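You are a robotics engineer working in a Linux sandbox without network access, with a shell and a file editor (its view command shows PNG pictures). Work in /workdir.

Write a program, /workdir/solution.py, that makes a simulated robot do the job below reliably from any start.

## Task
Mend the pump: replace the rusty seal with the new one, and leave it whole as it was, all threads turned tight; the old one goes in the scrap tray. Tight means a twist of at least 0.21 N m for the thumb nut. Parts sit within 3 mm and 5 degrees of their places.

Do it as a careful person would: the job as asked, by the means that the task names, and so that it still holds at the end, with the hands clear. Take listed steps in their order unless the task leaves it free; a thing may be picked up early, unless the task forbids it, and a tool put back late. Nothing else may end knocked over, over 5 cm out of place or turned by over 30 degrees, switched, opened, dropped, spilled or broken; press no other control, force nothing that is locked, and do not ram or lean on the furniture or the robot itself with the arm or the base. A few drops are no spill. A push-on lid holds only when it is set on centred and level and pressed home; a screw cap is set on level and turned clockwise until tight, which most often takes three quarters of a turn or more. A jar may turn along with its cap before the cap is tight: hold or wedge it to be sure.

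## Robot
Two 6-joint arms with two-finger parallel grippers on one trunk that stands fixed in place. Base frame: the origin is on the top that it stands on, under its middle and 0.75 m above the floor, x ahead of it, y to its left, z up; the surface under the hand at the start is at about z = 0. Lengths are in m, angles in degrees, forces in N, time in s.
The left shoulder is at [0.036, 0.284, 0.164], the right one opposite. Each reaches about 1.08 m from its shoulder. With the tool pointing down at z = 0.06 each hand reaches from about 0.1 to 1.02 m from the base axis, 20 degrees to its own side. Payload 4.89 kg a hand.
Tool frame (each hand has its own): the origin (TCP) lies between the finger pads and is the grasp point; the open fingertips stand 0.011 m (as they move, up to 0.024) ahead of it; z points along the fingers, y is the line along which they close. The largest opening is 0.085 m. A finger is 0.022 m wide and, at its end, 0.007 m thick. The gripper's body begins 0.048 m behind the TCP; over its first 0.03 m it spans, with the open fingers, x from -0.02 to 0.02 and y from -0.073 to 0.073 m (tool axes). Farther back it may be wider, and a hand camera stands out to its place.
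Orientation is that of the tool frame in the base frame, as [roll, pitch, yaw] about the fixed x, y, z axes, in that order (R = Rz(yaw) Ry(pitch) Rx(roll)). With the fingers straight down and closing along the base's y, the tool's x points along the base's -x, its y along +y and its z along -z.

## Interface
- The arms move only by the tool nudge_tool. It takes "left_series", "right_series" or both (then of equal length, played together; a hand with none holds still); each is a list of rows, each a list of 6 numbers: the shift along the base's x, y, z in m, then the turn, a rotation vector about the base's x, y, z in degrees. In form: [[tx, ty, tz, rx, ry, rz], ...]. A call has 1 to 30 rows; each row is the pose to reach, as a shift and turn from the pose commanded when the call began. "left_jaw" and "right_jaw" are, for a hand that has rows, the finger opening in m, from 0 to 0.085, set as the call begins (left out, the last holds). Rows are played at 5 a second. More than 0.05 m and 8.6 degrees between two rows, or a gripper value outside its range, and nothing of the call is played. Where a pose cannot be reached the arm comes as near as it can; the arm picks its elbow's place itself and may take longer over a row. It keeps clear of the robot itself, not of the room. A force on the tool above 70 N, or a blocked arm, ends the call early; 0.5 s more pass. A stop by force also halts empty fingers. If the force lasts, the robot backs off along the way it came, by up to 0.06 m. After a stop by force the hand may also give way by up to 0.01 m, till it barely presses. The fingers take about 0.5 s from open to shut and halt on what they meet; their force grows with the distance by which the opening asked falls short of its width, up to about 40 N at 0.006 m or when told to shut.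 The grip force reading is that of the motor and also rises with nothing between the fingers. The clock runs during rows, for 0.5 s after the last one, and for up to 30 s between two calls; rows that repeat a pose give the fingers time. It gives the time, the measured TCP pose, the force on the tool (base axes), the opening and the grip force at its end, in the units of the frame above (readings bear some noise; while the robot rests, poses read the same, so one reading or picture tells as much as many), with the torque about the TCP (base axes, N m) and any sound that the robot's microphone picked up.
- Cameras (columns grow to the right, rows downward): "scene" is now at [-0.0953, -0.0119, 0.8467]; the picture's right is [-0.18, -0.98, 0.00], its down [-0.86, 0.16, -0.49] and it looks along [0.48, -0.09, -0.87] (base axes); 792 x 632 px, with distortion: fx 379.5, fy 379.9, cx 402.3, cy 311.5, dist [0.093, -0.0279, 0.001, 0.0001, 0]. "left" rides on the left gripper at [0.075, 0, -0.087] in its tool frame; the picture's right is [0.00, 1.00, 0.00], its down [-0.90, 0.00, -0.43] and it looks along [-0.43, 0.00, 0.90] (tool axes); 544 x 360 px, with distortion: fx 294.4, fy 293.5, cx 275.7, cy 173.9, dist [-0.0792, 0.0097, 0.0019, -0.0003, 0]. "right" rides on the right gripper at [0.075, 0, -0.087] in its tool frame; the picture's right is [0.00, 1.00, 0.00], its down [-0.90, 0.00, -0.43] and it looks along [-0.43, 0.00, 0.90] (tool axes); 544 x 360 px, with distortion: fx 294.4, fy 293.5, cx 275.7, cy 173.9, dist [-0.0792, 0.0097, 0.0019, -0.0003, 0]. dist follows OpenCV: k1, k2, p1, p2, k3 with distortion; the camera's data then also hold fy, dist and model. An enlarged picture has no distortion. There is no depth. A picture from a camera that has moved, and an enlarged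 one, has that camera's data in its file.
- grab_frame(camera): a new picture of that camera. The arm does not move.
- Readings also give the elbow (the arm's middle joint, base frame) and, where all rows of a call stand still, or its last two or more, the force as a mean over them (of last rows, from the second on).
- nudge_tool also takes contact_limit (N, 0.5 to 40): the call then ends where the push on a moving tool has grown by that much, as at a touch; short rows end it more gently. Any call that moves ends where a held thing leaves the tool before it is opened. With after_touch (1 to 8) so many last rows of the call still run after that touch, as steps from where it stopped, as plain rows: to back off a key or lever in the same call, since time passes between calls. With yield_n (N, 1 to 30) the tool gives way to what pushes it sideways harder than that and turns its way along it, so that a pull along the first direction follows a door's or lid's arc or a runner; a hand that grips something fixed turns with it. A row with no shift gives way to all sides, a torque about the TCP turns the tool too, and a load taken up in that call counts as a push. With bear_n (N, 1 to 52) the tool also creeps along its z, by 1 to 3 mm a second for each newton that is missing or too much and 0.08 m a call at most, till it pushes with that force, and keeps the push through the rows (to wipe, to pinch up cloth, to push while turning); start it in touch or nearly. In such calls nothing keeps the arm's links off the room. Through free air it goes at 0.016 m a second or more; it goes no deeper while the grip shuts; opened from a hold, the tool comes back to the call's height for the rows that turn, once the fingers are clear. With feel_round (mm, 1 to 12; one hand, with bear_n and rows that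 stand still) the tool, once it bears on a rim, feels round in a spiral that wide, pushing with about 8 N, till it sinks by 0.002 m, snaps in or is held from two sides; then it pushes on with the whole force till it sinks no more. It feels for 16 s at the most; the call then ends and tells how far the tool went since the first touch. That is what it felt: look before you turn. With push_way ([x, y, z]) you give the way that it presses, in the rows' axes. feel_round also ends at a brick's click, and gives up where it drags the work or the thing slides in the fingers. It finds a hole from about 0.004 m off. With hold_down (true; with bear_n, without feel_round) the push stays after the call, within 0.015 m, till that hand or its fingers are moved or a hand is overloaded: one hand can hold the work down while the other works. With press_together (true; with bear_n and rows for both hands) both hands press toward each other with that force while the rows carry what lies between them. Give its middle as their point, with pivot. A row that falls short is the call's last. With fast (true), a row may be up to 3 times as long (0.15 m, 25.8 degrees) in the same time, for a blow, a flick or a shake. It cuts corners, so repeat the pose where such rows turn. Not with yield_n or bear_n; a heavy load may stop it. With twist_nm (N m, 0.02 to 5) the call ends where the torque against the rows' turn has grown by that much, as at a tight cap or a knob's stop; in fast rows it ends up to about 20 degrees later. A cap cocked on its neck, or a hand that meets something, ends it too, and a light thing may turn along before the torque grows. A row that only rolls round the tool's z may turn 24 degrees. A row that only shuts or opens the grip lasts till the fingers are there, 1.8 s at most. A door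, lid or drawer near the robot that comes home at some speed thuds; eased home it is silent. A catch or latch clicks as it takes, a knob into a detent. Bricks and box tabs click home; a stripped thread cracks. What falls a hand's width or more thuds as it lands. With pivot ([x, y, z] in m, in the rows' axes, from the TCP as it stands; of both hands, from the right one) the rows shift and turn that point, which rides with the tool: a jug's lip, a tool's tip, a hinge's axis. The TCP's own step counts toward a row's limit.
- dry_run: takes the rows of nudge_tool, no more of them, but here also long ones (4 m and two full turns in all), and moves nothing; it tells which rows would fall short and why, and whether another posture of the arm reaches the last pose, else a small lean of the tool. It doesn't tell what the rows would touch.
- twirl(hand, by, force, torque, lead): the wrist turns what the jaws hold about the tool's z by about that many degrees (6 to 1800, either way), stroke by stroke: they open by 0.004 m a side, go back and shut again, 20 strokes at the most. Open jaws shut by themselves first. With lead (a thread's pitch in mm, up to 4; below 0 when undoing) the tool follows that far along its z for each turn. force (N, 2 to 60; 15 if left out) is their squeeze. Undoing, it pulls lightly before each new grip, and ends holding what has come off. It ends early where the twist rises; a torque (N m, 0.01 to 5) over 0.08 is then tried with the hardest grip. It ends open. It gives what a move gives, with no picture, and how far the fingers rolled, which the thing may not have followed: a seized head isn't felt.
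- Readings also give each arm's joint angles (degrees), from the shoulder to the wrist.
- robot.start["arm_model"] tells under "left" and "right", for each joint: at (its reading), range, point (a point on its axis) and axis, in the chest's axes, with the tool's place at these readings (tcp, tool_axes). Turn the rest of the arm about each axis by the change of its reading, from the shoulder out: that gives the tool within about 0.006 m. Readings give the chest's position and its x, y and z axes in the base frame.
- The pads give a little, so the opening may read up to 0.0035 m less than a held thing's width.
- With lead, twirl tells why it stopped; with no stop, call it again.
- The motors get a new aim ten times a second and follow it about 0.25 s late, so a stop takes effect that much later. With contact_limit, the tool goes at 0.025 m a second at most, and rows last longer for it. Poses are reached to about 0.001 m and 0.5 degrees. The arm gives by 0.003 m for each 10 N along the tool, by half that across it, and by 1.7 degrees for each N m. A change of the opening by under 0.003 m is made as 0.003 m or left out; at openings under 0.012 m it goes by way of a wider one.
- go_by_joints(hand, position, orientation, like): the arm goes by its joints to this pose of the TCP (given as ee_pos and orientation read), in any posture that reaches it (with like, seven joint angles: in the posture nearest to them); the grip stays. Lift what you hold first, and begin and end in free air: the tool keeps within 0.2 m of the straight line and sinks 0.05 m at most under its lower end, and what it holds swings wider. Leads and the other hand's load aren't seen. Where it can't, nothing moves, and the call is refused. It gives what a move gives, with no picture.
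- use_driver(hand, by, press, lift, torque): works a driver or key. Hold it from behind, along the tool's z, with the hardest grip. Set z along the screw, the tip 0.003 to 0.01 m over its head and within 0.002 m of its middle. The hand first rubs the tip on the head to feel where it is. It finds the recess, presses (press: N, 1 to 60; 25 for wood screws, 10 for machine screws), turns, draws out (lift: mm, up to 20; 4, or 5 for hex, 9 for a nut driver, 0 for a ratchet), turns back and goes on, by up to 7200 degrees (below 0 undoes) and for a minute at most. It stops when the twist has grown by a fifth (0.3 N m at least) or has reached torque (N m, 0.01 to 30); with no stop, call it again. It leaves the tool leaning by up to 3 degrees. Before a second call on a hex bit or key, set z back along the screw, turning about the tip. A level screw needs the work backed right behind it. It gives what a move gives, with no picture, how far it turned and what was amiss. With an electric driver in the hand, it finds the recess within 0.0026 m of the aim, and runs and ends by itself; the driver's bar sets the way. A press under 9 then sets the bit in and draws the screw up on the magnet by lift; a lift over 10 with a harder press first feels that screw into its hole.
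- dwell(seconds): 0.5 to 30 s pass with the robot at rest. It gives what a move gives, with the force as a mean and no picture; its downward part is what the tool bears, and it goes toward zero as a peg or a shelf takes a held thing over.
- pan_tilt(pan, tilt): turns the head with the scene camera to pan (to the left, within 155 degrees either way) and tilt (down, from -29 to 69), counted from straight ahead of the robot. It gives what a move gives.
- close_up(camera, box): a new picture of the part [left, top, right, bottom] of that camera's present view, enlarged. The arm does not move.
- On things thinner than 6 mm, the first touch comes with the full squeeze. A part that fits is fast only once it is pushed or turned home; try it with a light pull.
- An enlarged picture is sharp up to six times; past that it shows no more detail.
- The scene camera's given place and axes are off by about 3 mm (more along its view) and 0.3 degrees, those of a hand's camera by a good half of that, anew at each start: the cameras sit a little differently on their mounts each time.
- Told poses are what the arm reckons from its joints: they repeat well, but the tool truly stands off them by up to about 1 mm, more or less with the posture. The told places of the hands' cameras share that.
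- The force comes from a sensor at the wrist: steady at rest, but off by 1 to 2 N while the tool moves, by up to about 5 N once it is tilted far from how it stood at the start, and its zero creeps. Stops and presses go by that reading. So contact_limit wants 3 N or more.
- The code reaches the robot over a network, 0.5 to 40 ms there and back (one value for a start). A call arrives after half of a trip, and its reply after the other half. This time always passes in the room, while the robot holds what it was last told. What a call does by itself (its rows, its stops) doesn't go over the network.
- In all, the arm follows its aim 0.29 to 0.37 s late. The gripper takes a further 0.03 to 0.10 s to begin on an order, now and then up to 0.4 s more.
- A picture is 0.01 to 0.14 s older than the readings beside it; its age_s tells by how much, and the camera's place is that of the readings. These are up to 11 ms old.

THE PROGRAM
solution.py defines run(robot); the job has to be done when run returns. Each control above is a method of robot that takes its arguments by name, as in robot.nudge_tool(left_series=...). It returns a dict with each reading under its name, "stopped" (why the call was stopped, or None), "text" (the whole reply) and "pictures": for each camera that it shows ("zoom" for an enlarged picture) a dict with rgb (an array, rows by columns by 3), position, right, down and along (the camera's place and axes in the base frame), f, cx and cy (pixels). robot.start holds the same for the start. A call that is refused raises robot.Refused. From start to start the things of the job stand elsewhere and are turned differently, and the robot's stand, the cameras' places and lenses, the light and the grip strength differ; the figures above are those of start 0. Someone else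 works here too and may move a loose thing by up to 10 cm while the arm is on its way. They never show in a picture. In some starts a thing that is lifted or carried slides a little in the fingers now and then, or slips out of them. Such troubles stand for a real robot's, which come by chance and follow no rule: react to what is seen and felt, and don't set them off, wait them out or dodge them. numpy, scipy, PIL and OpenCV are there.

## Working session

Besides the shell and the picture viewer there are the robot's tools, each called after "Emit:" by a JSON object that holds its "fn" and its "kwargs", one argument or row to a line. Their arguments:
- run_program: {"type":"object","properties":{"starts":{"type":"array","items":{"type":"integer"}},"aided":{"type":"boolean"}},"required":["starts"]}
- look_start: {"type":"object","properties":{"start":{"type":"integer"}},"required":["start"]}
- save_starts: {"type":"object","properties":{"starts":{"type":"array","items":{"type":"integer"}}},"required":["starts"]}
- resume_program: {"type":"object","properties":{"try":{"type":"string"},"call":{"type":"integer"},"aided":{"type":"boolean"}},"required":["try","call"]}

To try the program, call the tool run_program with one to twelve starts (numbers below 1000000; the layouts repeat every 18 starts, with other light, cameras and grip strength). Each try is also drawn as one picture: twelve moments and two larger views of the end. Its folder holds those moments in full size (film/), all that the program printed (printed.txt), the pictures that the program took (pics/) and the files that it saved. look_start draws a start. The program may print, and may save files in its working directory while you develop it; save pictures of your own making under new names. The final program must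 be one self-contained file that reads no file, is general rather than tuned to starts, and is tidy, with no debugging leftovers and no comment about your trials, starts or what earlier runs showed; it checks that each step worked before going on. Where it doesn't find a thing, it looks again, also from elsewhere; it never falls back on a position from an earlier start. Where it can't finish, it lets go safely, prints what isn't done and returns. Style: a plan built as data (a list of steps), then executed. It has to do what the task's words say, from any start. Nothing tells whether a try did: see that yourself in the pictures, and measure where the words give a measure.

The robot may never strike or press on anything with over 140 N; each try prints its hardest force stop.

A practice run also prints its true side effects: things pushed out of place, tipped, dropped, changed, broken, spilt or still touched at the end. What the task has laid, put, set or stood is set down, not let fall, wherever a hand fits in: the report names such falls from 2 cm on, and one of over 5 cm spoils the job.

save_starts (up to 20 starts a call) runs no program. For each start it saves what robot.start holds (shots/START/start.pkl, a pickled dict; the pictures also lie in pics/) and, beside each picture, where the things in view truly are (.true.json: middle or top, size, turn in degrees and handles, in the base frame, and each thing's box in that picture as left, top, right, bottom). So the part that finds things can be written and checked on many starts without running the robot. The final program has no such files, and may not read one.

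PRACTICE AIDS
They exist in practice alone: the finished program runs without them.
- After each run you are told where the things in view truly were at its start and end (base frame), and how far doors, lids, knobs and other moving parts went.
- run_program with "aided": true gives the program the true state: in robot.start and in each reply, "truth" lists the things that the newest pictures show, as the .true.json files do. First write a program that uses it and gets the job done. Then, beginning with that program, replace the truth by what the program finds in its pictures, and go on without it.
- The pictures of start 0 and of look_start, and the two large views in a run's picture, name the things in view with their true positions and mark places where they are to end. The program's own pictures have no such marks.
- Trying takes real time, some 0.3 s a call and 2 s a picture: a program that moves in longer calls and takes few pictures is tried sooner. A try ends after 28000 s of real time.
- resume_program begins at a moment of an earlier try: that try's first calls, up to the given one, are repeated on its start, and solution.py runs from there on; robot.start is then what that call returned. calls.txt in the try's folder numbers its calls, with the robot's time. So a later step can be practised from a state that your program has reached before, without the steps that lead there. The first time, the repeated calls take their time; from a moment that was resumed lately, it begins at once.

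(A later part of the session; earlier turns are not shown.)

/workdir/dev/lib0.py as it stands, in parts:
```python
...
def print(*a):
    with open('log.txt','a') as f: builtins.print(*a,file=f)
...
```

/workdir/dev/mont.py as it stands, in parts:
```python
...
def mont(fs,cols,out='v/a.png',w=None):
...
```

```bash
cd /workdir; cat dev/e5.py; cat dev/t_geom.py; cat dev/mont.py; cat runs/008_start4/log.txt | cut -c1-260 | head -80
```

```text
def run(robot):
    b=Bot(robot); h='right'; v=which(robot); print('variant',v)
    C=np.array([0.195,0.1])
    def things(o): return o['truth']['things'] if isinstance(o['truth'],dict) else o['truth']
    def look(box=(170,130,380,320),near=None,r=0.03):
        o=b.call('close_up',camera='right',box=list(box)) if box else b.call('grab_frame',camera='right')
        print('  pic',b.n)
        p=b.pose(h)[0] if near is None else near
        for x in things(o):
            c=x.get('centre',x.get('top'))
            if np.hypot(c[0]-p[0],c[1]-p[1])<r: print('    ',x['name'],c,x['size'],x['yaw'],x.get('tilt'),x.get('foot_top_z'))
        return things(o)
    def F(): return np.array(b.last[h+'_ft_force'])
    def over(xy,z,yaw=None,jaw=None,zt=0.27):
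        p=b.pose(h)[0]
        if p[2]<zt-0.01: b.move(h,[p[0],p[1],zt])
        b.move(h,[xy[0],xy[1],zt],None if yaw is None else down(yaw),jaw=jaw,hold=1)
        b.move(h,[xy[0],xy[1],z],None if yaw is None else down(yaw),hold=1)
    def mid():  # roll wrist to q6=0
        b.rel(h,rv=[0,0,b.last[h+'_joint angles'][6]],turn=24)
    def setdown(xy,dz,jaw):
        over(xy,dz+0.012)
        b.rel(h,[0,0,-0.025],step=0.002,contact_limit=4); b.show(h,'set')
        b.rel(h,jaw=jaw); b.rel(h,[0,0,0.05]); look()
    def undo(c):
        over(c,0.24,-120,0.040)
        b.rel(h,rv=[0,0,b.last[h+'_joint angles'][6]-170],turn=24,hold=1)
        b.move(h,[c[0],c[1],0.188],down(b.yaw(h)),hold=1); b.show(h)
        for k in range(17):
            rows=[[0,0,0,0,0,0]]+[[0,0,0.00118*(i+1)/15,0,0,340*(i+1)/15] for i in range(15)]
            pull=0.0025 if k>=5 else 0
            if pull: rows[-1][2]+=pull; rows[-2][2]+=pull/2
            b.call('nudge_tool',right_series=rows,right_jaw=0.0 if k==0 else 0.025); b.show(h,'stroke %d'%k)
            if pull and F()[2]>-2.5:
                b.rel(h,[0,0,0.003]); b.show(h,'test')
                if F()[2]>-3:
                    b.rel(h,[0,0,0.02],step=0.004,contact_limit=10); b.show(h,'lift'); look(); return
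                pull+=0.003
            b.rel(h,[0,0,-pull],[0,0,-340],turn=24,jaw=0.036)
            if k>=4 and c[0]>0.23: look()
    b.move(h,[0.25,0.0,0.40],down(-135))
    studs=[C+0.062*np.array([np.cos(a),np.sin(a)]) for a in np.radians([0,120,240])]
    spots=[(0.36,0.0),(0.36,-0.06),(0.36,-0.12)]
    undo(studs[0]); mid(); setdown(spots[0],0.027,0.045)
    if v in (7,9):
        b.move(h,[0.36,0.0,0.05]);  look()
        b.move(h,[0.36,0.0,0.027],hold=1); b.rel(h,jaw=0.024); b.show(h,'grip')
        over(studs[0],0.215,-120); look()
        b.rel(h,rv=[0,0,b.last[h+'_joint angles'][6]+170],turn=24,hold=1)
        b.move(h,[*studs[0],0.211],down(b.yaw(h)),hold=1); look()
        b.rel(h,[0,0,-0.025],step=0.002,contact_limit=4); b.show(h,'touch'); look()
        for k in range(18):
            rows=[[0,0,0,0,0,0]]+[[0,0,-0.00118*(i+1)/15,0,0,-340*(i+1)/15] for i in range(15)]
            y0=b.last[h+'_joint angles'][6]
            o=b.call('nudge_tool',right_series=rows,right_jaw=0.025 if v==7 else 0.0,twist_nm=0.15 if v==7 else 0.3); b.show(h,'stroke %d'%k); print(o['text'].split('time:')[0],o['text'].split('chest axes')[-1][50:])
            stop=o['stopped']
            if stop: b.call('dwell',seconds=0.5); b.show(h,'dwell')
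            b.rel(h,jaw=0.036)
            b.rel(h,rv=[0,0,b.last[h+'_joint angles'][6]+170],turn=24); T=look()
            if stop and k>3: break
        o=b.call('twirl',hand=h,by=60,force=40,lead=1.25,torque=0.3); b.show(h,'twirl'); print(o['text'].split('time:')[0],o['text'].split('chest axes')[-1][50:]); look()
        return
    for i in (1,2):
        undo(studs[i]); mid(); setdown(spots[i],0.027,0.045)
    print('NUTS OFF',b.n)
    def views():
        for yaw,z in ((-120,0.26),(-120,0.21),(-30,0.21)):
            over(C,z+0.02,yaw,0.06,zt=0.24); T=look((150,90,400,290),r=0.04)
        return T
    def take(name,T,depth,jaw,spot):
        x=[t for t in T if name in t['name']][0]; top=x['foot_top_z'][1]; foot=x['foot_top_z'][0]
        z=top-depth+0.022
        b.move(h,[*C,z+0.02],down(-180),jaw=jaw,hold=1)
        b.move(h,[*C,z],step=0.004,contact_limit=5); b.show(h,name+' at'); look()
        b.rel(h,jaw=0.0); b.show(h,'grip'); z=b.pose(h)[0][2]
        for k in range(7):
            b.rel(h,[0,0,0.002]); b.show(h,'pull')
            if k>=2 and F()[2]>-3: break
        look()
        b.rel(h,[0,0,0.04],step=0.008); b.show(h,'up'); look((100,100,450,355))
        setdown(spot,z-foot,jaw)
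    over(C,0.25,-180,0.06); T=look(None,r=0.04)
    take('cover',T,0.011,0.05,(0.47,-0.03))
    T=views(); take('diffuser',T,0.011,0.055,(0.45,-0.16))
    T=views(); take('cap',T,0.010,0.036,(0.36,-0.18))
    T=views(); take('impeller',T,0.009,0.04,(0.35,-0.27))
    T=views(); take('rusty',T,0.009,0.036,(0.30,-0.18))
    T=views()
import pickle,json,sys
exec(open('dev/p1_geom.py').read())
def pump_solids(c):
    P=standing(at_height(c,0))
    return [solid_drum(c,0.065,0,0.125),solid_drum(c,0.053,0,0.165),solid_drum(c,0.026,0,0.2),
      solid_box(P,(-0.071,-0.028,0.04),(0,0.028,0.11)),solid_box(P,(0,-0.087,0.12),(0.035,0,0.15))]+[solid_drum(c+0.062*heading(a),0.015,0.135,0.18) for a in (0.,120.,240.)]
for s in range(18):
    d=pickle.load(open(f'shots/{s}/start.pkl','rb')); T={t['name']:t for c in ('scene','left','right') for t in json.load(open(f'shots/{s}/pics/000_{c}.true.json'))['things']}
    A={h:ArmShape(d,h) for h in ('left','right')}
    P={h:Pose(np.array(d[h+'_ee_pos']),Rotation.from_euler('xyz',d[h+'_orientation'],degrees=True).as_matrix()) for h in A}
    if s<3:
      for h in A: print(h,A[h].roll(P[h]),d[h+'_joint angles'][6],A[h].links(P[h].p,P[h].R[:,2])[0][3][0].round(3),d[h+'_elbow'])
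    c=np.array(T['pump cover']['centre'])-[0.009,0,0]; c[2]=0
    obs=MAST+pump_solids(c)
    if 'leaflet' in T:
        L=T['leaflet']; lp=standing(at_height(L['centre'],0),L['yaw']+90)*standing([-0.0965,-0.21,0]); obs.append(solid_easel(lp))
    park={'left':Pose(np.array([0.36,0.33,0.62]),tool_down(180.)),'right':Pose(np.array([0.36,-0.33,0.5]),tool_down(180.))}
    out=[]
    for a in (0.,120.,240.):
        ps=[A['right'].rolled(at_height(c+0.062*heading(a),0.19),-UP,r) for r in np.arange(-170,171,10.)]
        out.append(A['right'].clearance(ps,0.036,MAST+obs[-1:]+A['left'].solids(park['left'],0.085)).min())
    res=[]
    for h,o in (('right','left'),('left','right')):
        best=[]
        for lean in (0,10,20,30):
            cands=[]
            for y in np.arange(0,360,10.):
                for sg in ((1,) if lean==0 else (1,-1)):
                    R=tool_down(y,sg*lean); g=Pose(at_height(T['new seal']['centre'],0.008)-R[:,2]*0.018,R)
                    cl=A[h].clearance([g,g.shifted(0.05*UP),g.shifted(0.1*UP),g.shifted(0.2*UP)],0.04,obs+A[o].solids(park[o],0.085)).min()
                    cands.append((round(cl*1000),int(y),sg*lean,round(A[h].roll(g))))
            best.append(max(cands))
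        res.append(best)
    print(s,np.round(np.array(out)*1000),T['new seal']['centre'][:2],'R',res[0],'L',res[1][:2])
import sys,cv2,numpy as np
def mont(fs,cols,out='v/a.png',w=None):
    ims=[]
    for f in fs:
        im=cv2.imread(f) if isinstance(f,str) else f
        if w: im=cv2.resize(im,(w,int(w*im.shape[0]/im.shape[1])),interpolation=cv2.INTER_AREA)
        if isinstance(f,str): cv2.putText(im,f.split('/')[-1][:-4],(5,15),0,0.5,(255,255,255),1)
        ims.append(im)
    H=max(i.shape[0] for i in ims); W=max(i.shape[1] for i in ims)
    ims=[np.pad(i,((0,H-i.shape[0]),(0,W-i.shape[1]),(0,0))) for i in ims]
    while len(ims)%cols: ims.append(np.zeros_like(ims[0]))
    cv2.imwrite(out,np.vstack([np.hstack(ims[i:i+cols]) for i in range(0,len(ims),cols)]))
if __name__=='__main__': mont(sys.argv[2:],int(sys.argv[1]))
variant 4
 #5 t=8.8 (1.3 sim 2.7 real) [0.2567, 0.0995, 0.188] [180.0, 0.2, 65.2] F [-0.3, -0.3, 0.1] T [0.01, -0.03, 0.02] gap 0.04 0.2 stop None q [55.4, 10.6, 0.0, 102.1, 112.5, 90.1, 170.1]
stroke 0 #6 t=12.8 (4.0 sim 41.6 real) [0.2567, 0.0996, 0.1894] [179.7, 0.0, 45.2] F [0.4, -1.0, -0.3] T [0.03, 0.04, -0.04] gap 0.0259 39.8 stop None q [55.4, 10.5, 0.0, 102.0, 112.4, 90.3, -169.8]
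stroke 1 #8 t=20.8 (4.2 sim 36.1 real) [0.2568, 0.0997, 0.1904] [179.7, 0.3, 45.2] F [0.2, -0.7, 0.0] T [0.06, 0.05, -0.05] gap 0.028 17.9 stop None q [55.4, 10.6, 0.0, 101.6, 111.9, 90.3, -169.8]
stroke 2 #10 t=28.7 (4.3 sim 30.8 real) [0.2571, 0.0996, 0.1916] [179.9, 0.2, 45.1] F [0.1, -0.8, 0.0] T [0.04, 0.03, -0.03] gap 0.028 19.1 stop None q [55.3, 10.5, 0.0, 101.7, 112.0, 90.0, -169.8]
stroke 3 #12 t=36.4 (4.1 sim 34.4 real) [0.2573, 0.1, 0.193] [179.6, 0.2, 45.2] F [-0.6, -0.2, -0.3] T [0.07, -0.06, -0.01] gap 0.0259 2.8 stop None q [55.5, 10.5, 0.0, 101.4, 111.6, 90.3, -169.7]
stroke 4 #14 t=44.3 (4.3 sim 32.0 real) [0.2572, 0.1, 0.1951] [179.8, 0.1, 45.3] F [-0.1, -1.3, 2.5] T [0.13, 0.04, -0.03] gap 0.028 18.8 stop None q [55.4, 10.3, 0.0, 101.4, 111.6, 90.1, -169.9]
  pic 16
     thumb nut [0.257, 0.1, 0.175] [0.028, 0.028, 0.016] 137.0 0 [0.167, 0.183]
stroke 5 #17 t=52.2 (4.3 sim 39.1 real) [0.257, 0.0998, 0.1959] [179.8, 0.2, 45.3] F [0.3, 0.3, -6.2] T [0.06, 0.01, -0.03] gap 0.0259 37.9 stop None q [55.4, 10.3, 0.0, 101.2, 111.3, 90.2, -169.9]
  pic 19
     thumb nut [0.257, 0.1, 0.176] [0.028, 0.028, 0.016] 112.0 0 [0.168, 0.184]
stroke 6 #20 t=60.5 (4.2 sim 37.2 real) [0.2572, 0.1001, 0.1992] [179.6, 0.2, 45.2] F [-0.7, -0.3, -0.8] T [0.07, -0.08, -0.01] gap 0.028 18.4 stop None q [55.5, 10.2, 0.0, 100.8, 110.8, 90.4, -169.7]
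test #21 t=61.4 (0.9 sim 5.2 real) [0.2572, 0.0998, 0.2021] [179.6, 0.2, 45.0] F [0.1, 0.6, -1.3] T [-0.08, 0.01, -0.01] gap 0.028 18.7 stop None q [55.4, 10.0, 0.0, 100.6, 110.3, 90.4, -169.6]
lift #22 t=63.0 (1.6 sim 4.6 real) [0.2572, 0.0997, 0.2226] [179.6, 0.2, 45.0] F [0.0, -0.7, -1.6] T [0.11, 0.02, -0.02] gap 0.028 18.5 stop None q [55.4, 9.1, 0.0, 98.5, 107.4, 90.4, -169.6]
  pic 23
     thumb nut [0.257, 0.1, 0.203] [0.028, 0.028, 0.016] 92.0 0 [0.195, 0.211]
set #28 t=72.5 (2.2 sim 5.8 real) [0.3603, -0.0002, 0.0274] [179.8, 0.1, -124.6] F [-0.3, 0.1, 1.0] T [0.0, -0.01, 0.02] gap 0.028 18.4 stop stopped in row 8 (right hand): the force on the tool changed by as much as was asked; the commanded pose now lies on th
  pic 31
     thumb nut [0.36, 0.0, 0.008] [0.028, 0.028, 0.016] -77.0 0 [0.0, 0.016]
 #36 t=83.1 (1.3 sim 2.2 real) [0.1641, 0.1539, 0.1883] [-179.8, -0.1, 76.5] F [-0.1, -0.4, 0.0] T [0.07, -0.01, 0.01] gap 0.0403 0.1 stop None q [66.4, 14.1, 0.0, 97.8, 112.0, 89.8, 169.8]
stroke 0 #37 t=87.3 (4.2 sim 39.4 real) [0.1642, 0.1538, 0.1898] [-180.0, -0.1, 56.5] F [-1.0, 0.6, 0.1] T [0.13, -0.06, -0.01] gap 0.0272 39.5 stop None q [66.4, 14.0, 0.0, 97.6, 111.7, 90.0, -170.1]
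stroke 1 #39 t=95.2 (4.2 sim 34.8 real) [0.1643, 0.1537, 0.1904] [180.0, -0.2, 56.6] F [0.0, 0.1, -0.7] T [0.0, 0.06, -0.02] gap 0.0275 18.3 stop None q [66.4, 13.9, 0.0, 97.7, 111.8, 90.0, -170.2]
stroke 2 #41 t=103.1 (4.2 sim 36.6 real) [0.1642, 0.1537, 0.1924] [-179.9, 0.0, 56.4] F [-0.4, 0.5, -0.1] T [-0.03, 0.0, -0.04] gap 0.0259 38.2 stop None q [66.4, 13.9, 0.0, 97.4, 111.3, 89.9, -170.0]
stroke 3 #43 t=111.0 (4.2 sim 33.5 real) [0.1642, 0.1538, 0.193] [-179.9, -0.2, 56.4] F [-0.4, 0.1, -0.5] T [0.03, -0.04, -0.03] gap 0.028 18.7 stop None q [66.4, 13.8, 0.0, 97.5, 111.5, 90.0, -170.0]
stroke 4 #45 t=118.9 (4.2 sim 37.4 real) [0.1642, 0.1537, 0.1944] [-179.8, -0.1, 56.5] F [-0.3, -0.4, -0.8] T [0.1, 0.0, -0.03] gap 0.0259 37.7 stop None q [66.3, 13.7, 0.0, 97.3, 111.2, 89.8, -170.1]
stroke 5 #47 t=126.8 (4.2 sim 36.5 real) [0.1644, 0.1538, 0.1952] [-179.8, -0.1, 56.4] F [0.1, 1.0, -8.8] T [0.07, 0.0, -0.04] gap 0.028 18.4 stop None q [66.4, 13.7, 0.0, 97.2, 111.1, 89.9, -170.1]
stroke 6 #49 t=135.1 (4.2 sim 38.9 real) [0.1643, 0.1535, 0.1991] [-179.8, 0.0, 56.5] F [0.2, -0.2, -1.4] T [0.03, 0.04, -0.01] gap 0.0259 37.6 stop None q [66.3, 13.5, 0.0, 96.8, 110.3, 89.8, -170.2]
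test #50 t=136.0 (0.9 sim 6.0 real) [0.1645, 0.1533, 0.2019] [-179.8, 0.0, 56.4] F [-0.2, -0.3, -1.4] T [0.04, -0.02, -0.03] gap 0.0259 37.9 stop None q [66.3, 13.4, 0.0, 96.5, 109.9, 89.8, -170.1]
lift #51 t=137.6 (1.6 sim 6.5 real) [0.1645, 0.1536, 0.2227] [-179.8, 0.0, 56.4] F [-0.1, -0.6, -1.1] T [0.1, 0.01, -0.03] gap 0.0259 38.0 stop None q [66.3, 12.5, 0.0, 94.4, 107.0, 89.8, -170.1]
  pic 52
     thumb nut [0.164, 0.153, 0.203] [0.028, 0.028, 0.016] 123.0 0 [0.194, 0.211]
set #57 t=147.7 (2.2 sim 6.5 real) [0.36, -0.0598, 0.0282] [180.0, -0.1, -113.5] F [-0.5, 0.2, 0.8] T [-0.03, -0.05, 0.01] gap 0.0259 37.8 stop stopped in row 8 (right hand): the force on the tool changed by as much as was asked; the commanded pose now lies on
  pic 60
     thumb nut [0.36, -0.059, 0.008] [0.028, 0.028, 0.016] -47.0 0 [0.0, 0.016]
 #65 t=158.3 (1.3 sim 2.6 real) [0.1645, 0.0464, 0.1877] [-179.8, 0.1, 71.1] F [-0.7, -0.3, 0.5] T [0.03, -0.1, 0.0] gap 0.04 0.1 stop None q [61.0, 0.1, 0.0, 113.8, 113.8, 89.8, 169.9]
stroke 0 #66 t=162.3 (4.0 sim 39.2 real) [0.1643, 0.0462, 0.1891] [-179.8, 0.0, 51.0] F [-0.3, 0.5, -0.1] T [-0.04, -0.03, -0.02] gap 0.0259 39.9 stop None q [61.0, -0.1, 0.0, 113.8, 113.8, 89.8, -169.9]
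stroke 1 #68 t=170.2 (4.2 sim 38.0 real) [0.1641, 0.0463, 0.1906] [-179.9, -0.2, 51.2] F [-0.9, 0.2, 0.0] T [-0.02, -0.1, -0.03] gap 0.028 18.4 stop None q [61.1, -0.3, 0.0, 113.8, 113.8, 89.9, -170.1]
stroke 2 #70 t=177.9 (4.0 sim 36.3 real) [0.164, 0.0462, 0.1913] [180.0, -0.1, 51.1] F [0.3, -0.7, -0.6] T [0.1, 0.03, -0.03] gap 0.0259 2.8 stop None q [61.2, -0.2, 0.0, 113.6, 113.5, 90.1, -169.9]
stroke 3 #72 t=185.8 (4.2 sim 34.0 real) [0.1641, 0.0461, 0.1929] [-179.7, 0.0, 51.1] F [0.1, 0.0, -0.3] T [0.0, 0.03, -0.01] gap 0.028 18.9 stop None q [61.0, -0.3, 0.0, 113.5, 113.2, 89.7, -170.1]
stroke 4 #74 t=193.7 (4.3 sim 37.9 real) [0.1642, 0.0463, 0.1943] [-179.7, -0.2, 51.1] F [-0.8, -0.2, 0.0] T [0.08, -0.09, -0.04] gap 0.0259 38.1 stop None q [61.0, -0.5, 0.0, 113.4, 113.2, 89.8, -170.1]
stroke 5 #76 t=201.6 (4.3 sim 35.2 real) [0.1642, 0.0465, 0.1949] [180.0, 0.0, 51.0] F [0.3, 0.5, -8.6] T [0.16, -0.03, -0.03] gap 0.028 19.2 stop None q [61.1, -0.4, 0.0, 113.2, 112.8, 90.0, -169.9]
stroke 6 #78 t=209.9 (4.2 sim 35.2 real) [0.1643, 0.0464, 0.1985] [-179.8, 0.0, 51.2] F [0.4, -0.3, -1.6] T [0.06, 0.07, -0.02] gap 0.0259 38.5 stop None q [61.0, -0.6, 0.0, 112.8, 112.2, 89.8, -170.2]
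test #79 t=210.8 (0.9 sim 6.1 real) [0.1643, 0.0463, 0.2016] [-179.8, 0.0, 51.1] F [-0.1, 0.2, -1.3] T [-0.04, 0.01, 0.0] gap 0.0259 38.3 stop None q [61.0, -0.8, 0.0, 112.5, 111.7, 89.8, -170.1]
lift #80 t=212.4 (1.6 sim 5.4 real) [0.1643, 0.0463, 0.2224] [-179.8, 0.0, 51.1] F [-0.5, -0.6, -0.7] T [0.08, -0.06, 0.0] gap 0.0259 38.1 stop None q [61.0, -1.8, 0.0, 110.3, 108.5, 89.8, -170.1]
  pic 81
     thumb nut [0.164, 0.046, 0.203] [0.028, 0.028, 0.016] 118.0 0 [0.195, 0.211]
set #86 t=222.3 (2.2 sim 6.9 real) [0.3598, -0.1195, 0.0275] [-179.7, -0.2, -119.2] F [0.5, -0.3, 0.7] T [0.04, 0.09, 0.02] gap 0.0259 38.3 stop stopped in row 8 (right hand): the force on the tool changed by as much as was asked; the commanded pose now lies o
  pic 89
     thumb nut [0.36, -0.119, 0.008] [0.028, 0.028, 0.016] -52.0 0 [0.0, 0.016]
NUTS OFF 89
  pic 93
     diffuser plate [0.195, 0.1, 0.158] [0.082, 0.082, 0.022] -90.0 0 [0.147, 0.169]
     pump cover [0.204, 0.1, 0.176] [0.127, 0.126, 0.044] -90.0 0 [0.154, 0.198]
     shaft cap [0.195, 0.1, 0.165] [0.02, 0.02, 0.014] -90.0 0 [0.157, 0.172]
     spare pump motor [0.196, 0.089, 0.09] [0.15, 0.142, 0.179] -90.0 0 [0.0, 0.179]
cover at #95 t=232.5 (1.9 sim 3.8 real) [0.1955, 0.1001, 0.2095] [-179.8, -0.4, 179.7] F [0.0, -0.7, -0.4] T [0.11, 0.0, 0.01] gap 0.0499 0.1 stop None q [60.9, 7.2, 0.0, 102.8, 109.6, 89.8, 61.1]
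  pic 96
     diffuser plate [0.195, 0.1, 0.158] [0.082, 0.082, 0.022] -90.0 0 [0.147, 0.169]
     pump cover [0.204, 0.1, 0.176] [0.127, 0.126, 0.044] -90.0 0 [0.154, 0.198]
     shaft cap [0.195, 0.1, 0.165] [0.02, 0.02, 0.014] -90.0 0 [0.157, 0.172]
     spare pump motor [0.196, 0.089, 0.09] [0.15, 0.142, 0.179] -90.0 0 [0.0, 0.179]
grip #97 t=233.5 (1.0 sim 6.3 real) [0.1954, 0.1, 0.2094] [-179.9, -0.4, 179.7] F [0.0, -0.3, 0.0] T [0.13, 0.01, 0.0] gap 0.032 39.8 stop None q [60.9, 7.1, 0.0, 102.8, 109.7, 89.7, 61.1]
pull #98 t=234.4 (0.9 sim 4.5 real) [0.1951, 0.0999, 0.2104] [-179.8, -0.4, 179.7] F [-0.4, -0.6, -3.4] T [0.1, -0.05, 0.01] gap 0.032 39.6 stop None q [60.9, 7.1, 0.0, 102.7, 109.5, 89.8, 61.1]
pull #99 t=235.2 (0.8 sim 3.6 real) [0.1953, 0.1, 0.2128] [-179.9, -0.3, 179.7] F [-0.3, -0.8, -3.1] T [0.12, -0.04, 0.01] gap 0.032 39.5 stop None q [60.9, 7.0, 0.0, 102.5, 109.2, 89.8, 61.1]
pull #100 t=236.1 (0.9 sim 2.8 real) [0.1951, 0.0999, 0.2147] [-179.9, -0.3, 179.7] F [0.0, -0.7, -3.1] T [0.12, 0.03, -0.01] gap 0.032 39.8 stop None q [60.9, 6.9, 0.0, 102.3, 108.9, 89.8, 61.1]
pull #101 t=236.9 (0.8 sim 2.7 real) [0.1951, 0.1, 0.2168] [-179.9, -0.4, 179.7] F [-0.3, -0.5, -2.9] T [0.09, -0.04, 0.0] gap 0.032 39.6 stop None q [60.9, 6.8, 0.0, 102.1, 108.6, 89.8, 61.1]
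  pic 102
     diffuser plate [0.195, 0.1, 0.158] [0.082, 0.082, 0.022] -90.0 0 [0.147, 0.169]
     pump cover [0.204, 0.1, 0.183] [0.127, 0.126, 0.044] -90.0 0 [0.161, 0.205]
     shaft cap [0.195, 0.1, 0.165] [0.02, 0.02, 0.014] -90.0 0 [0.157, 0.172]
     spare pump motor [0.196, 0.089, 0.09] [0.15, 0.142, 0.179] -90.0 0 [0.0, 0.179]
up #103 t=238.6 (1.7 sim 5.2 real) [0.1948, 0.1003, 0.2571] [-179.9, -0.4, 179.7] F [-0.3, -0.4, -3.4] T [0.07, -0.02, -0.01] gap 0.032 39.9 stop None q [60.9, 5.3, 0.0, 97.6, 102.6, 89.8, 61.2]
  pic 104
     diffuser plate [0.195, 0.1, 0.158] [0.082, 0.082, 0.022] -90.0 0 [0.147, 0.169]
     pump cover [0.204, 0.1, 0.224] [0.127, 0.126, 0.044] -90.0 0 [0.202, 0.246]
     shaft cap [0.195, 0.1, 0.165] [0.02, 0.02, 0.014] -90.0 0 [0.157, 0.172]
     spare pump motor [0.196, 0.089, 0.09] [0.15, 0.142, 0.179] -90.0 0 [0.0, 0.179]
set #108 t=246.3 (2.4 sim 7.8 real) [0.4699, -0.0293, 0.0554] [-180.0, -0.1, 179.8] F [-0.5, -0.9, -3.1] T [0.12, -0.07, 0.02] gap 0.032 39.4 stop stopped in row 9 (right hand): the force on the tool changed by as much as was asked; the commanded pose now lies
  pic 111
```

View /workdir/runs/008_start4/film.png

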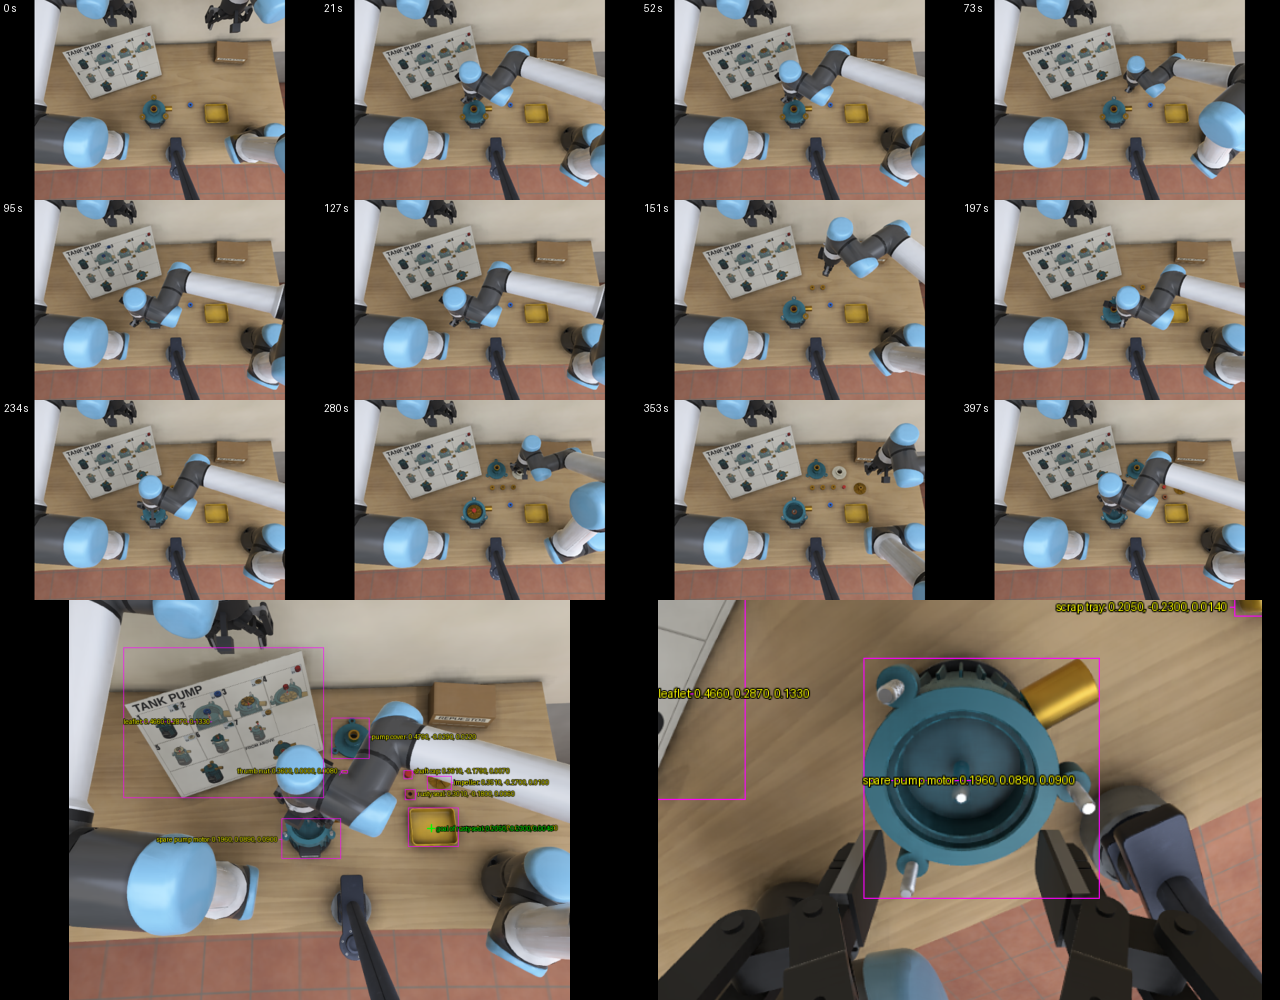

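```bash
cd /workdir; ls runs/008_start4/pics/*.png | wc -l; python3 - <<'E'
import sys,glob; sys.path.insert(0,'dev')
from mont import mont
fs=sorted(glob.glob('runs/008_start4/pics/*.png')); print([f.split('/')[-1] for f in fs])
z=[f for f in fs if 'zoom' in f]
mont(z[:24],6,'v/a.png',w=330); mont(z[24:],6,'v/b.png',w=330)
E
cat runs/008_start4/pics/000_right.json; ls runs/008_start4 runs/008_start4/pics | head -30
```

```text
47
['000_left.png', '000_right.png', '000_scene.png', '022_zoom.png', '026_zoom.png', '031_zoom.png', '041_zoom.png', '070_zoom.png', '079_zoom.png', '106_zoom.png', '115_zoom.png', '119_right.png', '122_zoom.png', '129_zoom.png', '131_zoom.png', '139_zoom.png', '143_zoom.png', '146_zoom.png', '149_zoom.png', '153_zoom.png', '158_zoom.png', '160_zoom.png', '168_zoom.png', '172_zoom.png', '175_zoom.png', '178_zoom.png', '182_zoom.png', '188_zoom.png', '190_zoom.png', '198_zoom.png', '202_zoom.png', '205_zoom.png', '208_zoom.png', '212_zoom.png', '217_zoom.png', '219_zoom.png', '226_zoom.png', '231_zoom.png', '234_zoom.png', '237_zoom.png', '240_zoom.png', '246_zoom.png', '248_zoom.png', '255_zoom.png', '259_zoom.png', '263_zoom.png', '266_zoom.png']
{"position": [0.3683, -0.1697, 0.5301], "right": [-0.0007, 1.0, -0.0008], "down": [0.9025, 0.001, 0.4307], "along": [0.4307, -0.0003, -0.9025], "f": 294.4, "cx": 275.7, "cy": 173.9, "fy": 293.5, "dist": [-0.0792, 0.0097, 0.0019, -0.0003, 0], "model": "radial", "age_s": 0.033}runs/008_start4:
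calls.txt
film
film.png
log.txt
pics
printed.txt
solution.py

runs/008_start4/pics:
000_left.json
000_left.png
000_right.json
000_right.png
000_scene.json
000_scene.png
022_zoom.json
022_zoom.png
026_zoom.json
026_zoom.png
031_zoom.json
031_zoom.png
041_zoom.json
041_zoom.png
070_zoom.json
070_zoom.png
079_zoom.json
079_zoom.png
106_zoom.json
106_zoom.png
```

View /workdir/v/a.png

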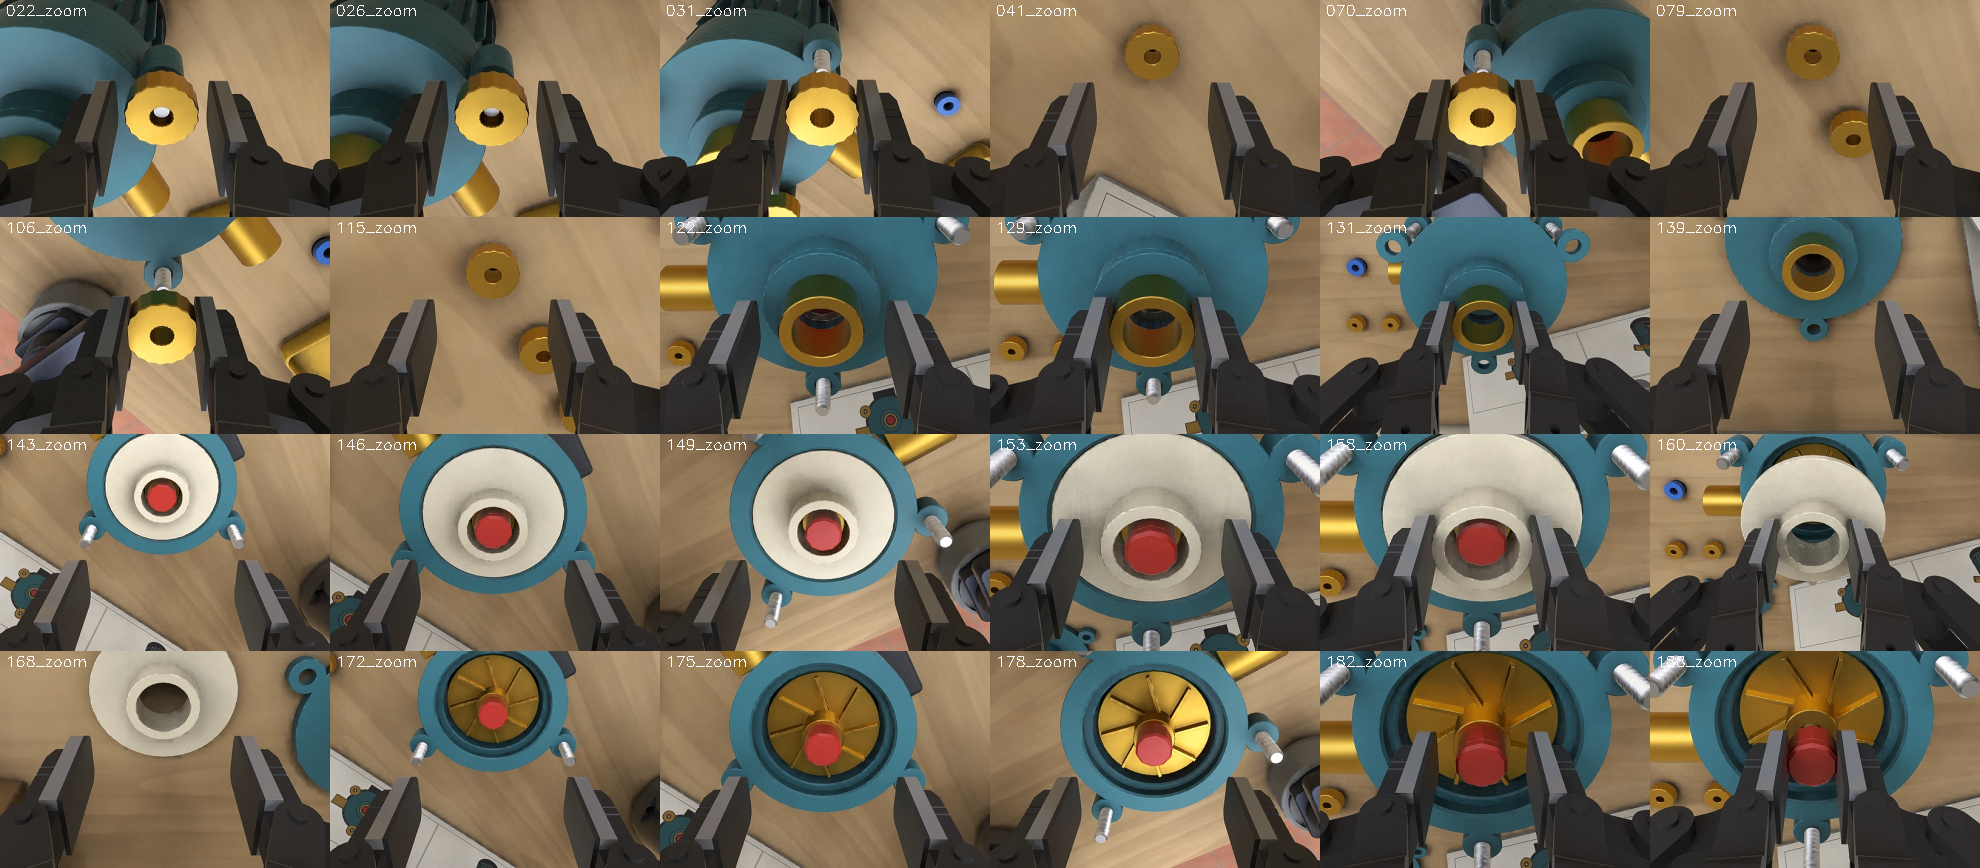

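View /workdir/v/b.png

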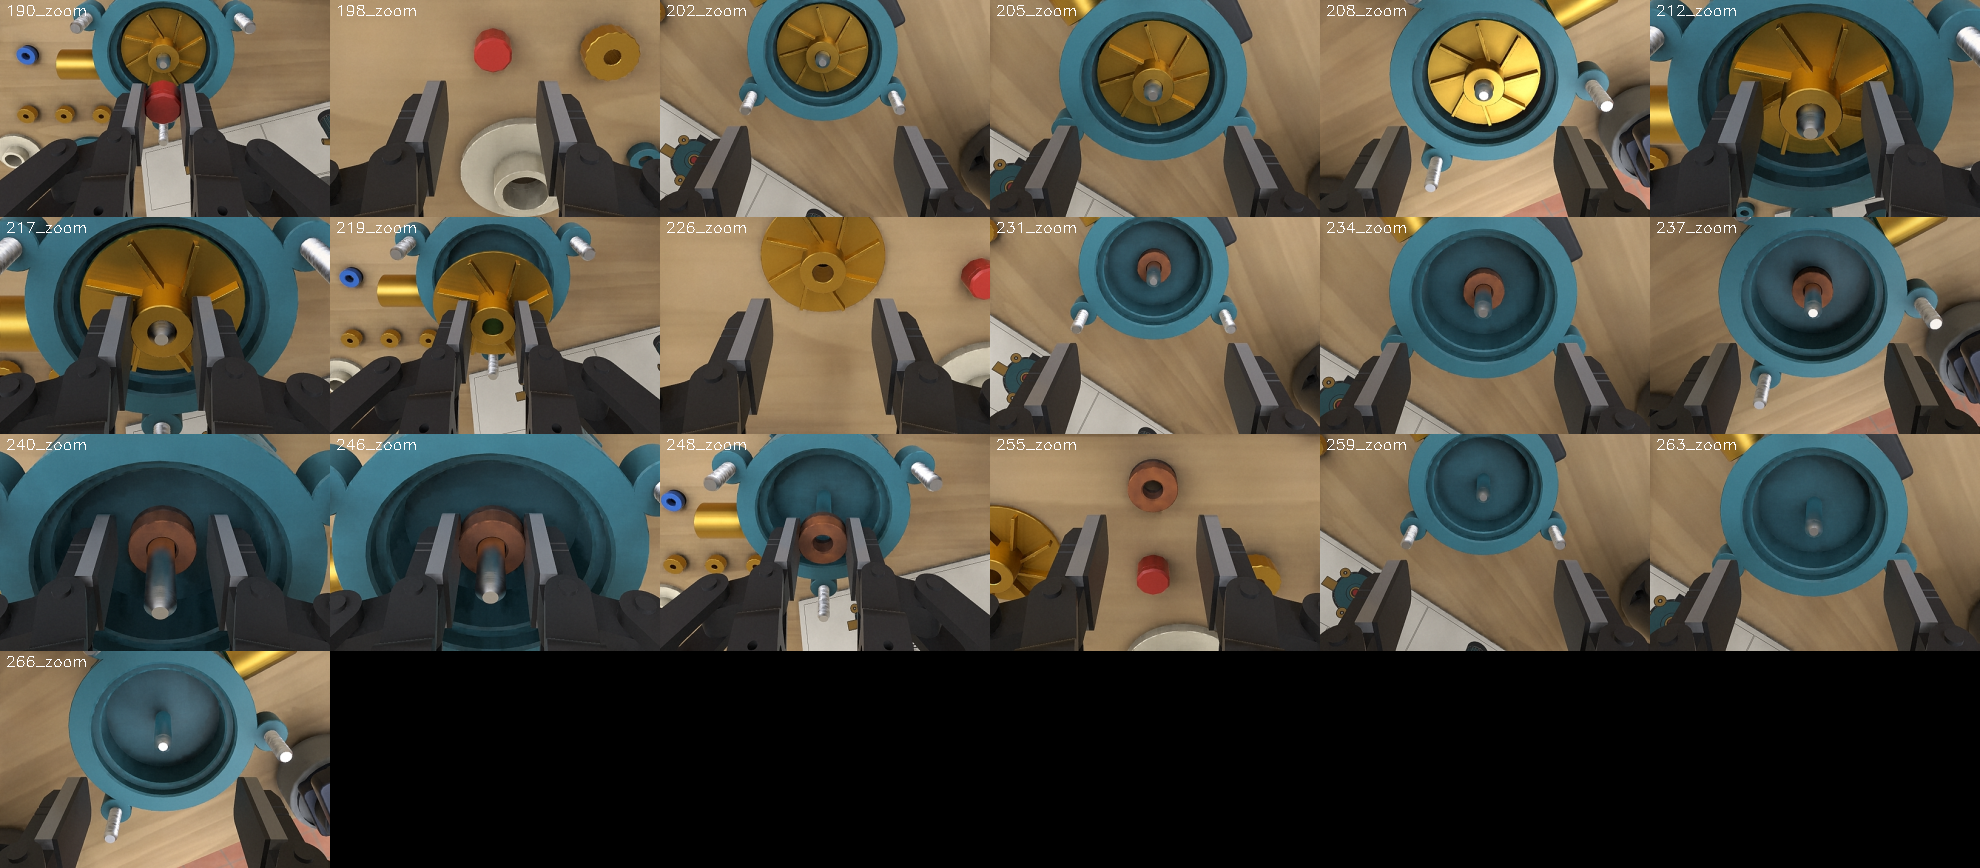

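```bash
cd /workdir; cat runs/008_start4/pics/122_zoom.json; echo; cat runs/008_start4/pics/119_right.json; echo; df -h /workdir | tail -1; head -20 runs/008_start4/calls.txt | cut -c1-150; python3 - <<'E'
import pickle,json,sys,glob
sys.path.insert(0,'dev')
from mont import mont
d=pickle.load(open('shots/0/start.pkl','rb')); print([k for k in d]); print(d['text'][:300])
for s in range(18):
    T={t['name']:t for c in ('scene','left','right') for t in json.load(open(f'shots/{s}/pics/000_{c}.true.json'))['things']}
    print(s,{k[:7]:(v['centre'][:2],v['yaw']) for k,v in T.items() if k in('pump cover','new seal','scrap tray','leaflet') or 'box' in k})
mont([f'shots/{s}/pics/000_scene.png' for s in range(18)],6,'v/a.png',w=330)
E
```

```text
{"position": [0.1208, 0.1007, 0.2966], "right": [0.0053, 1.0, -0.0034], "down": [0.9057, -0.0034, 0.4238], "along": [0.4238, -0.0054, -0.9057], "f": 540.4, "cx": 273.1, "cy": 81.9, "age_s": 0.036}
{"position": [0.1194, 0.1, 0.3359], "right": [-0.0033, 1.0, -0.0031], "down": [0.902, 0.0043, 0.4317], "along": [0.4317, -0.0014, -0.9021], "f": 294.4, "cx": 275.7, "cy": 173.9, "fy": 293.5, "dist": [-0.0792, 0.0097, 0.0019, -0.0003, 0], "model": "radial", "age_s": 0.041}
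/dev/vda        252G  1.6G   80G   2% /
1 2.2 s nudge_tool
2 4.0 s nudge_tool
3 5.1 s nudge_tool
4 7.5 s nudge_tool
5 8.8 s nudge_tool
6 12.8 s nudge_tool
7 16.6 s nudge_tool
8 20.8 s nudge_tool
9 24.4 s nudge_tool
10 28.7 s nudge_tool
11 32.3 s nudge_tool
12 36.4 s nudge_tool
13 40.0 s nudge_tool
14 44.3 s nudge_tool
15 47.9 s nudge_tool
16 47.9 s close_up
17 52.2 s nudge_tool
18 56.3 s nudge_tool
19 56.3 s close_up
20 60.5 s nudge_tool
['stopped', 'text', 'time', 'left_ee_pos', 'left_orientation', 'left_ft_force', 'left_ft_torque', 'left_finger_gap', 'left_finger_force', 'left_joint angles', 'left_elbow', 'right_ee_pos', 'right_orientation', 'right_ft_force', 'right_ft_torque', 'right_finger_gap', 'right_finger_force', 'right_joint angles', 'right_elbow', 'chest position', 'chest axes', 'head pan, tilt', 'pictures', 'arm_model']
time: 0.0
left_ee_pos: [0.5228, 0.2034, 0.4006]
left_orientation: [180.0, 0.0, -180.0]
left_ft_force: [-0.1, 0.4, -0.1]
left_ft_torque: [-0.06, -0.01, 0.0]
left_finger_gap: 0.0853
left_finger_force: 0.0
left_joint angles: [9.9, 0.6, 0.0, 81.5, 82.2, 90.0, 9.9]
left_elbow: [0.0631, 0.4121, 0.5889]
ri
0 {'new sea': ([0.097, -0.118], -12.0), 'pump co': ([0.154, 0.1], -90.0), 'spares ': ([0.505, -0.34], -96.0), 'leaflet': ([0.357, 0.308], -88.0)}
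1 {'new sea': ([0.258, -0.127], 113.0), 'pump co': ([0.204, 0.05], -90.0), 'spares ': ([0.555, -0.39], -96.0)}
2 {'new sea': ([0.088, 0.171], -123.0), 'pump co': ([0.204, 0.1], -90.0), 'leaflet': ([0.422, 0.36], -94.0), 'scrap t': ([0.167, -0.083], -124.0)}
3 {'new sea': ([0.344, 0.208], 106.0), 'pump co': ([0.204, 0.15], -90.0), 'leaflet': ([0.5, 0.313], -89.0)}
4 {'new sea': ([0.258, -0.096], 155.0), 'pump co': ([0.204, 0.1], -90.0), 'leaflet': ([0.466, 0.287], -71.0)}
5 {'new sea': ([0.031, -0.206], -1.0), 'pump co': ([0.204, 0.1], -90.0), 'leaflet': ([0.467, 0.293], -88.0), 'spares ': ([0.555, -0.34], -96.0)}
6 {'new sea': ([0.265, -0.06], 152.0), 'pump co': ([0.204, 0.1], -90.0), 'leaflet': ([0.454, 0.359], -92.0), 'spares ': ([0.555, -0.34], -96.0)}
7 {'new sea': ([0.064, -0.064], 81.0), 'pump co': ([0.204, 0.1], -90.0), 'leaflet': ([0.46, 0.359], -75.0), 'spares ': ([0.555, -0.34], -96.0)}
8 {'new sea': ([0.209, -0.073], 122.0), 'pump co': ([0.204, 0.1], -90.0), 'leaflet': ([0.393, 0.45], -80.0)}
9 {'new sea': ([0.079, -0.116], -50.0), 'pump co': ([0.204, 0.1], -90.0), 'leaflet': ([0.526, 0.34], -89.0), 'spares ': ([0.555, -0.34], -96.0)}
10 {'new sea': ([0.211, -0.228], -67.0), 'pump co': ([0.204, 0.1], -90.0), 'leaflet': ([0.482, 0.39], -90.0), 'spares ': ([0.555, -0.34], -96.0)}
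11 {'new sea': ([0.385, 0.012], 63.0), 'pump co': ([0.154, 0.05], -90.0), 'leaflet': ([0.374, 0.328], -91.0)}
12 {'new sea': ([0.075, 0.145], 147.0), 'pump co': ([0.204, 0.1], -90.0), 'leaflet': ([0.432, 0.371], -78.0)}
13 {'new sea': ([0.327, -0.037], -18.0), 'pump co': ([0.204, 0.15], -90.0), 'leaflet': ([0.39, 0.486], -87.0), 'spares ': ([0.555, -0.29], -96.0)}
14 {'new sea': ([-0.002, -0.194], -136.0), 'pump co': ([0.154, 0.0], -90.0), 'spares ': ([0.505, -0.44], -96.0)}
15 {'new sea': ([0.216, -0.006], 140.0), 'pump co': ([0.204, 0.15], -90.0), 'leaflet': ([0.427, 0.461], -73.0)}
16 {'new sea': ([0.072, 0.093], 169.0), 'pump co': ([0.204, 0.05], -90.0), 'leaflet': ([0.423, 0.216], -92.0)}
17 {'new sea': ([0.271, -0.1], -28.0), 'pump co': ([0.204, 0.1], -90.0), 'leaflet': ([0.442, 0.392], -103.0), 'spares ': ([0.555, -0.34], -96.0)}
```

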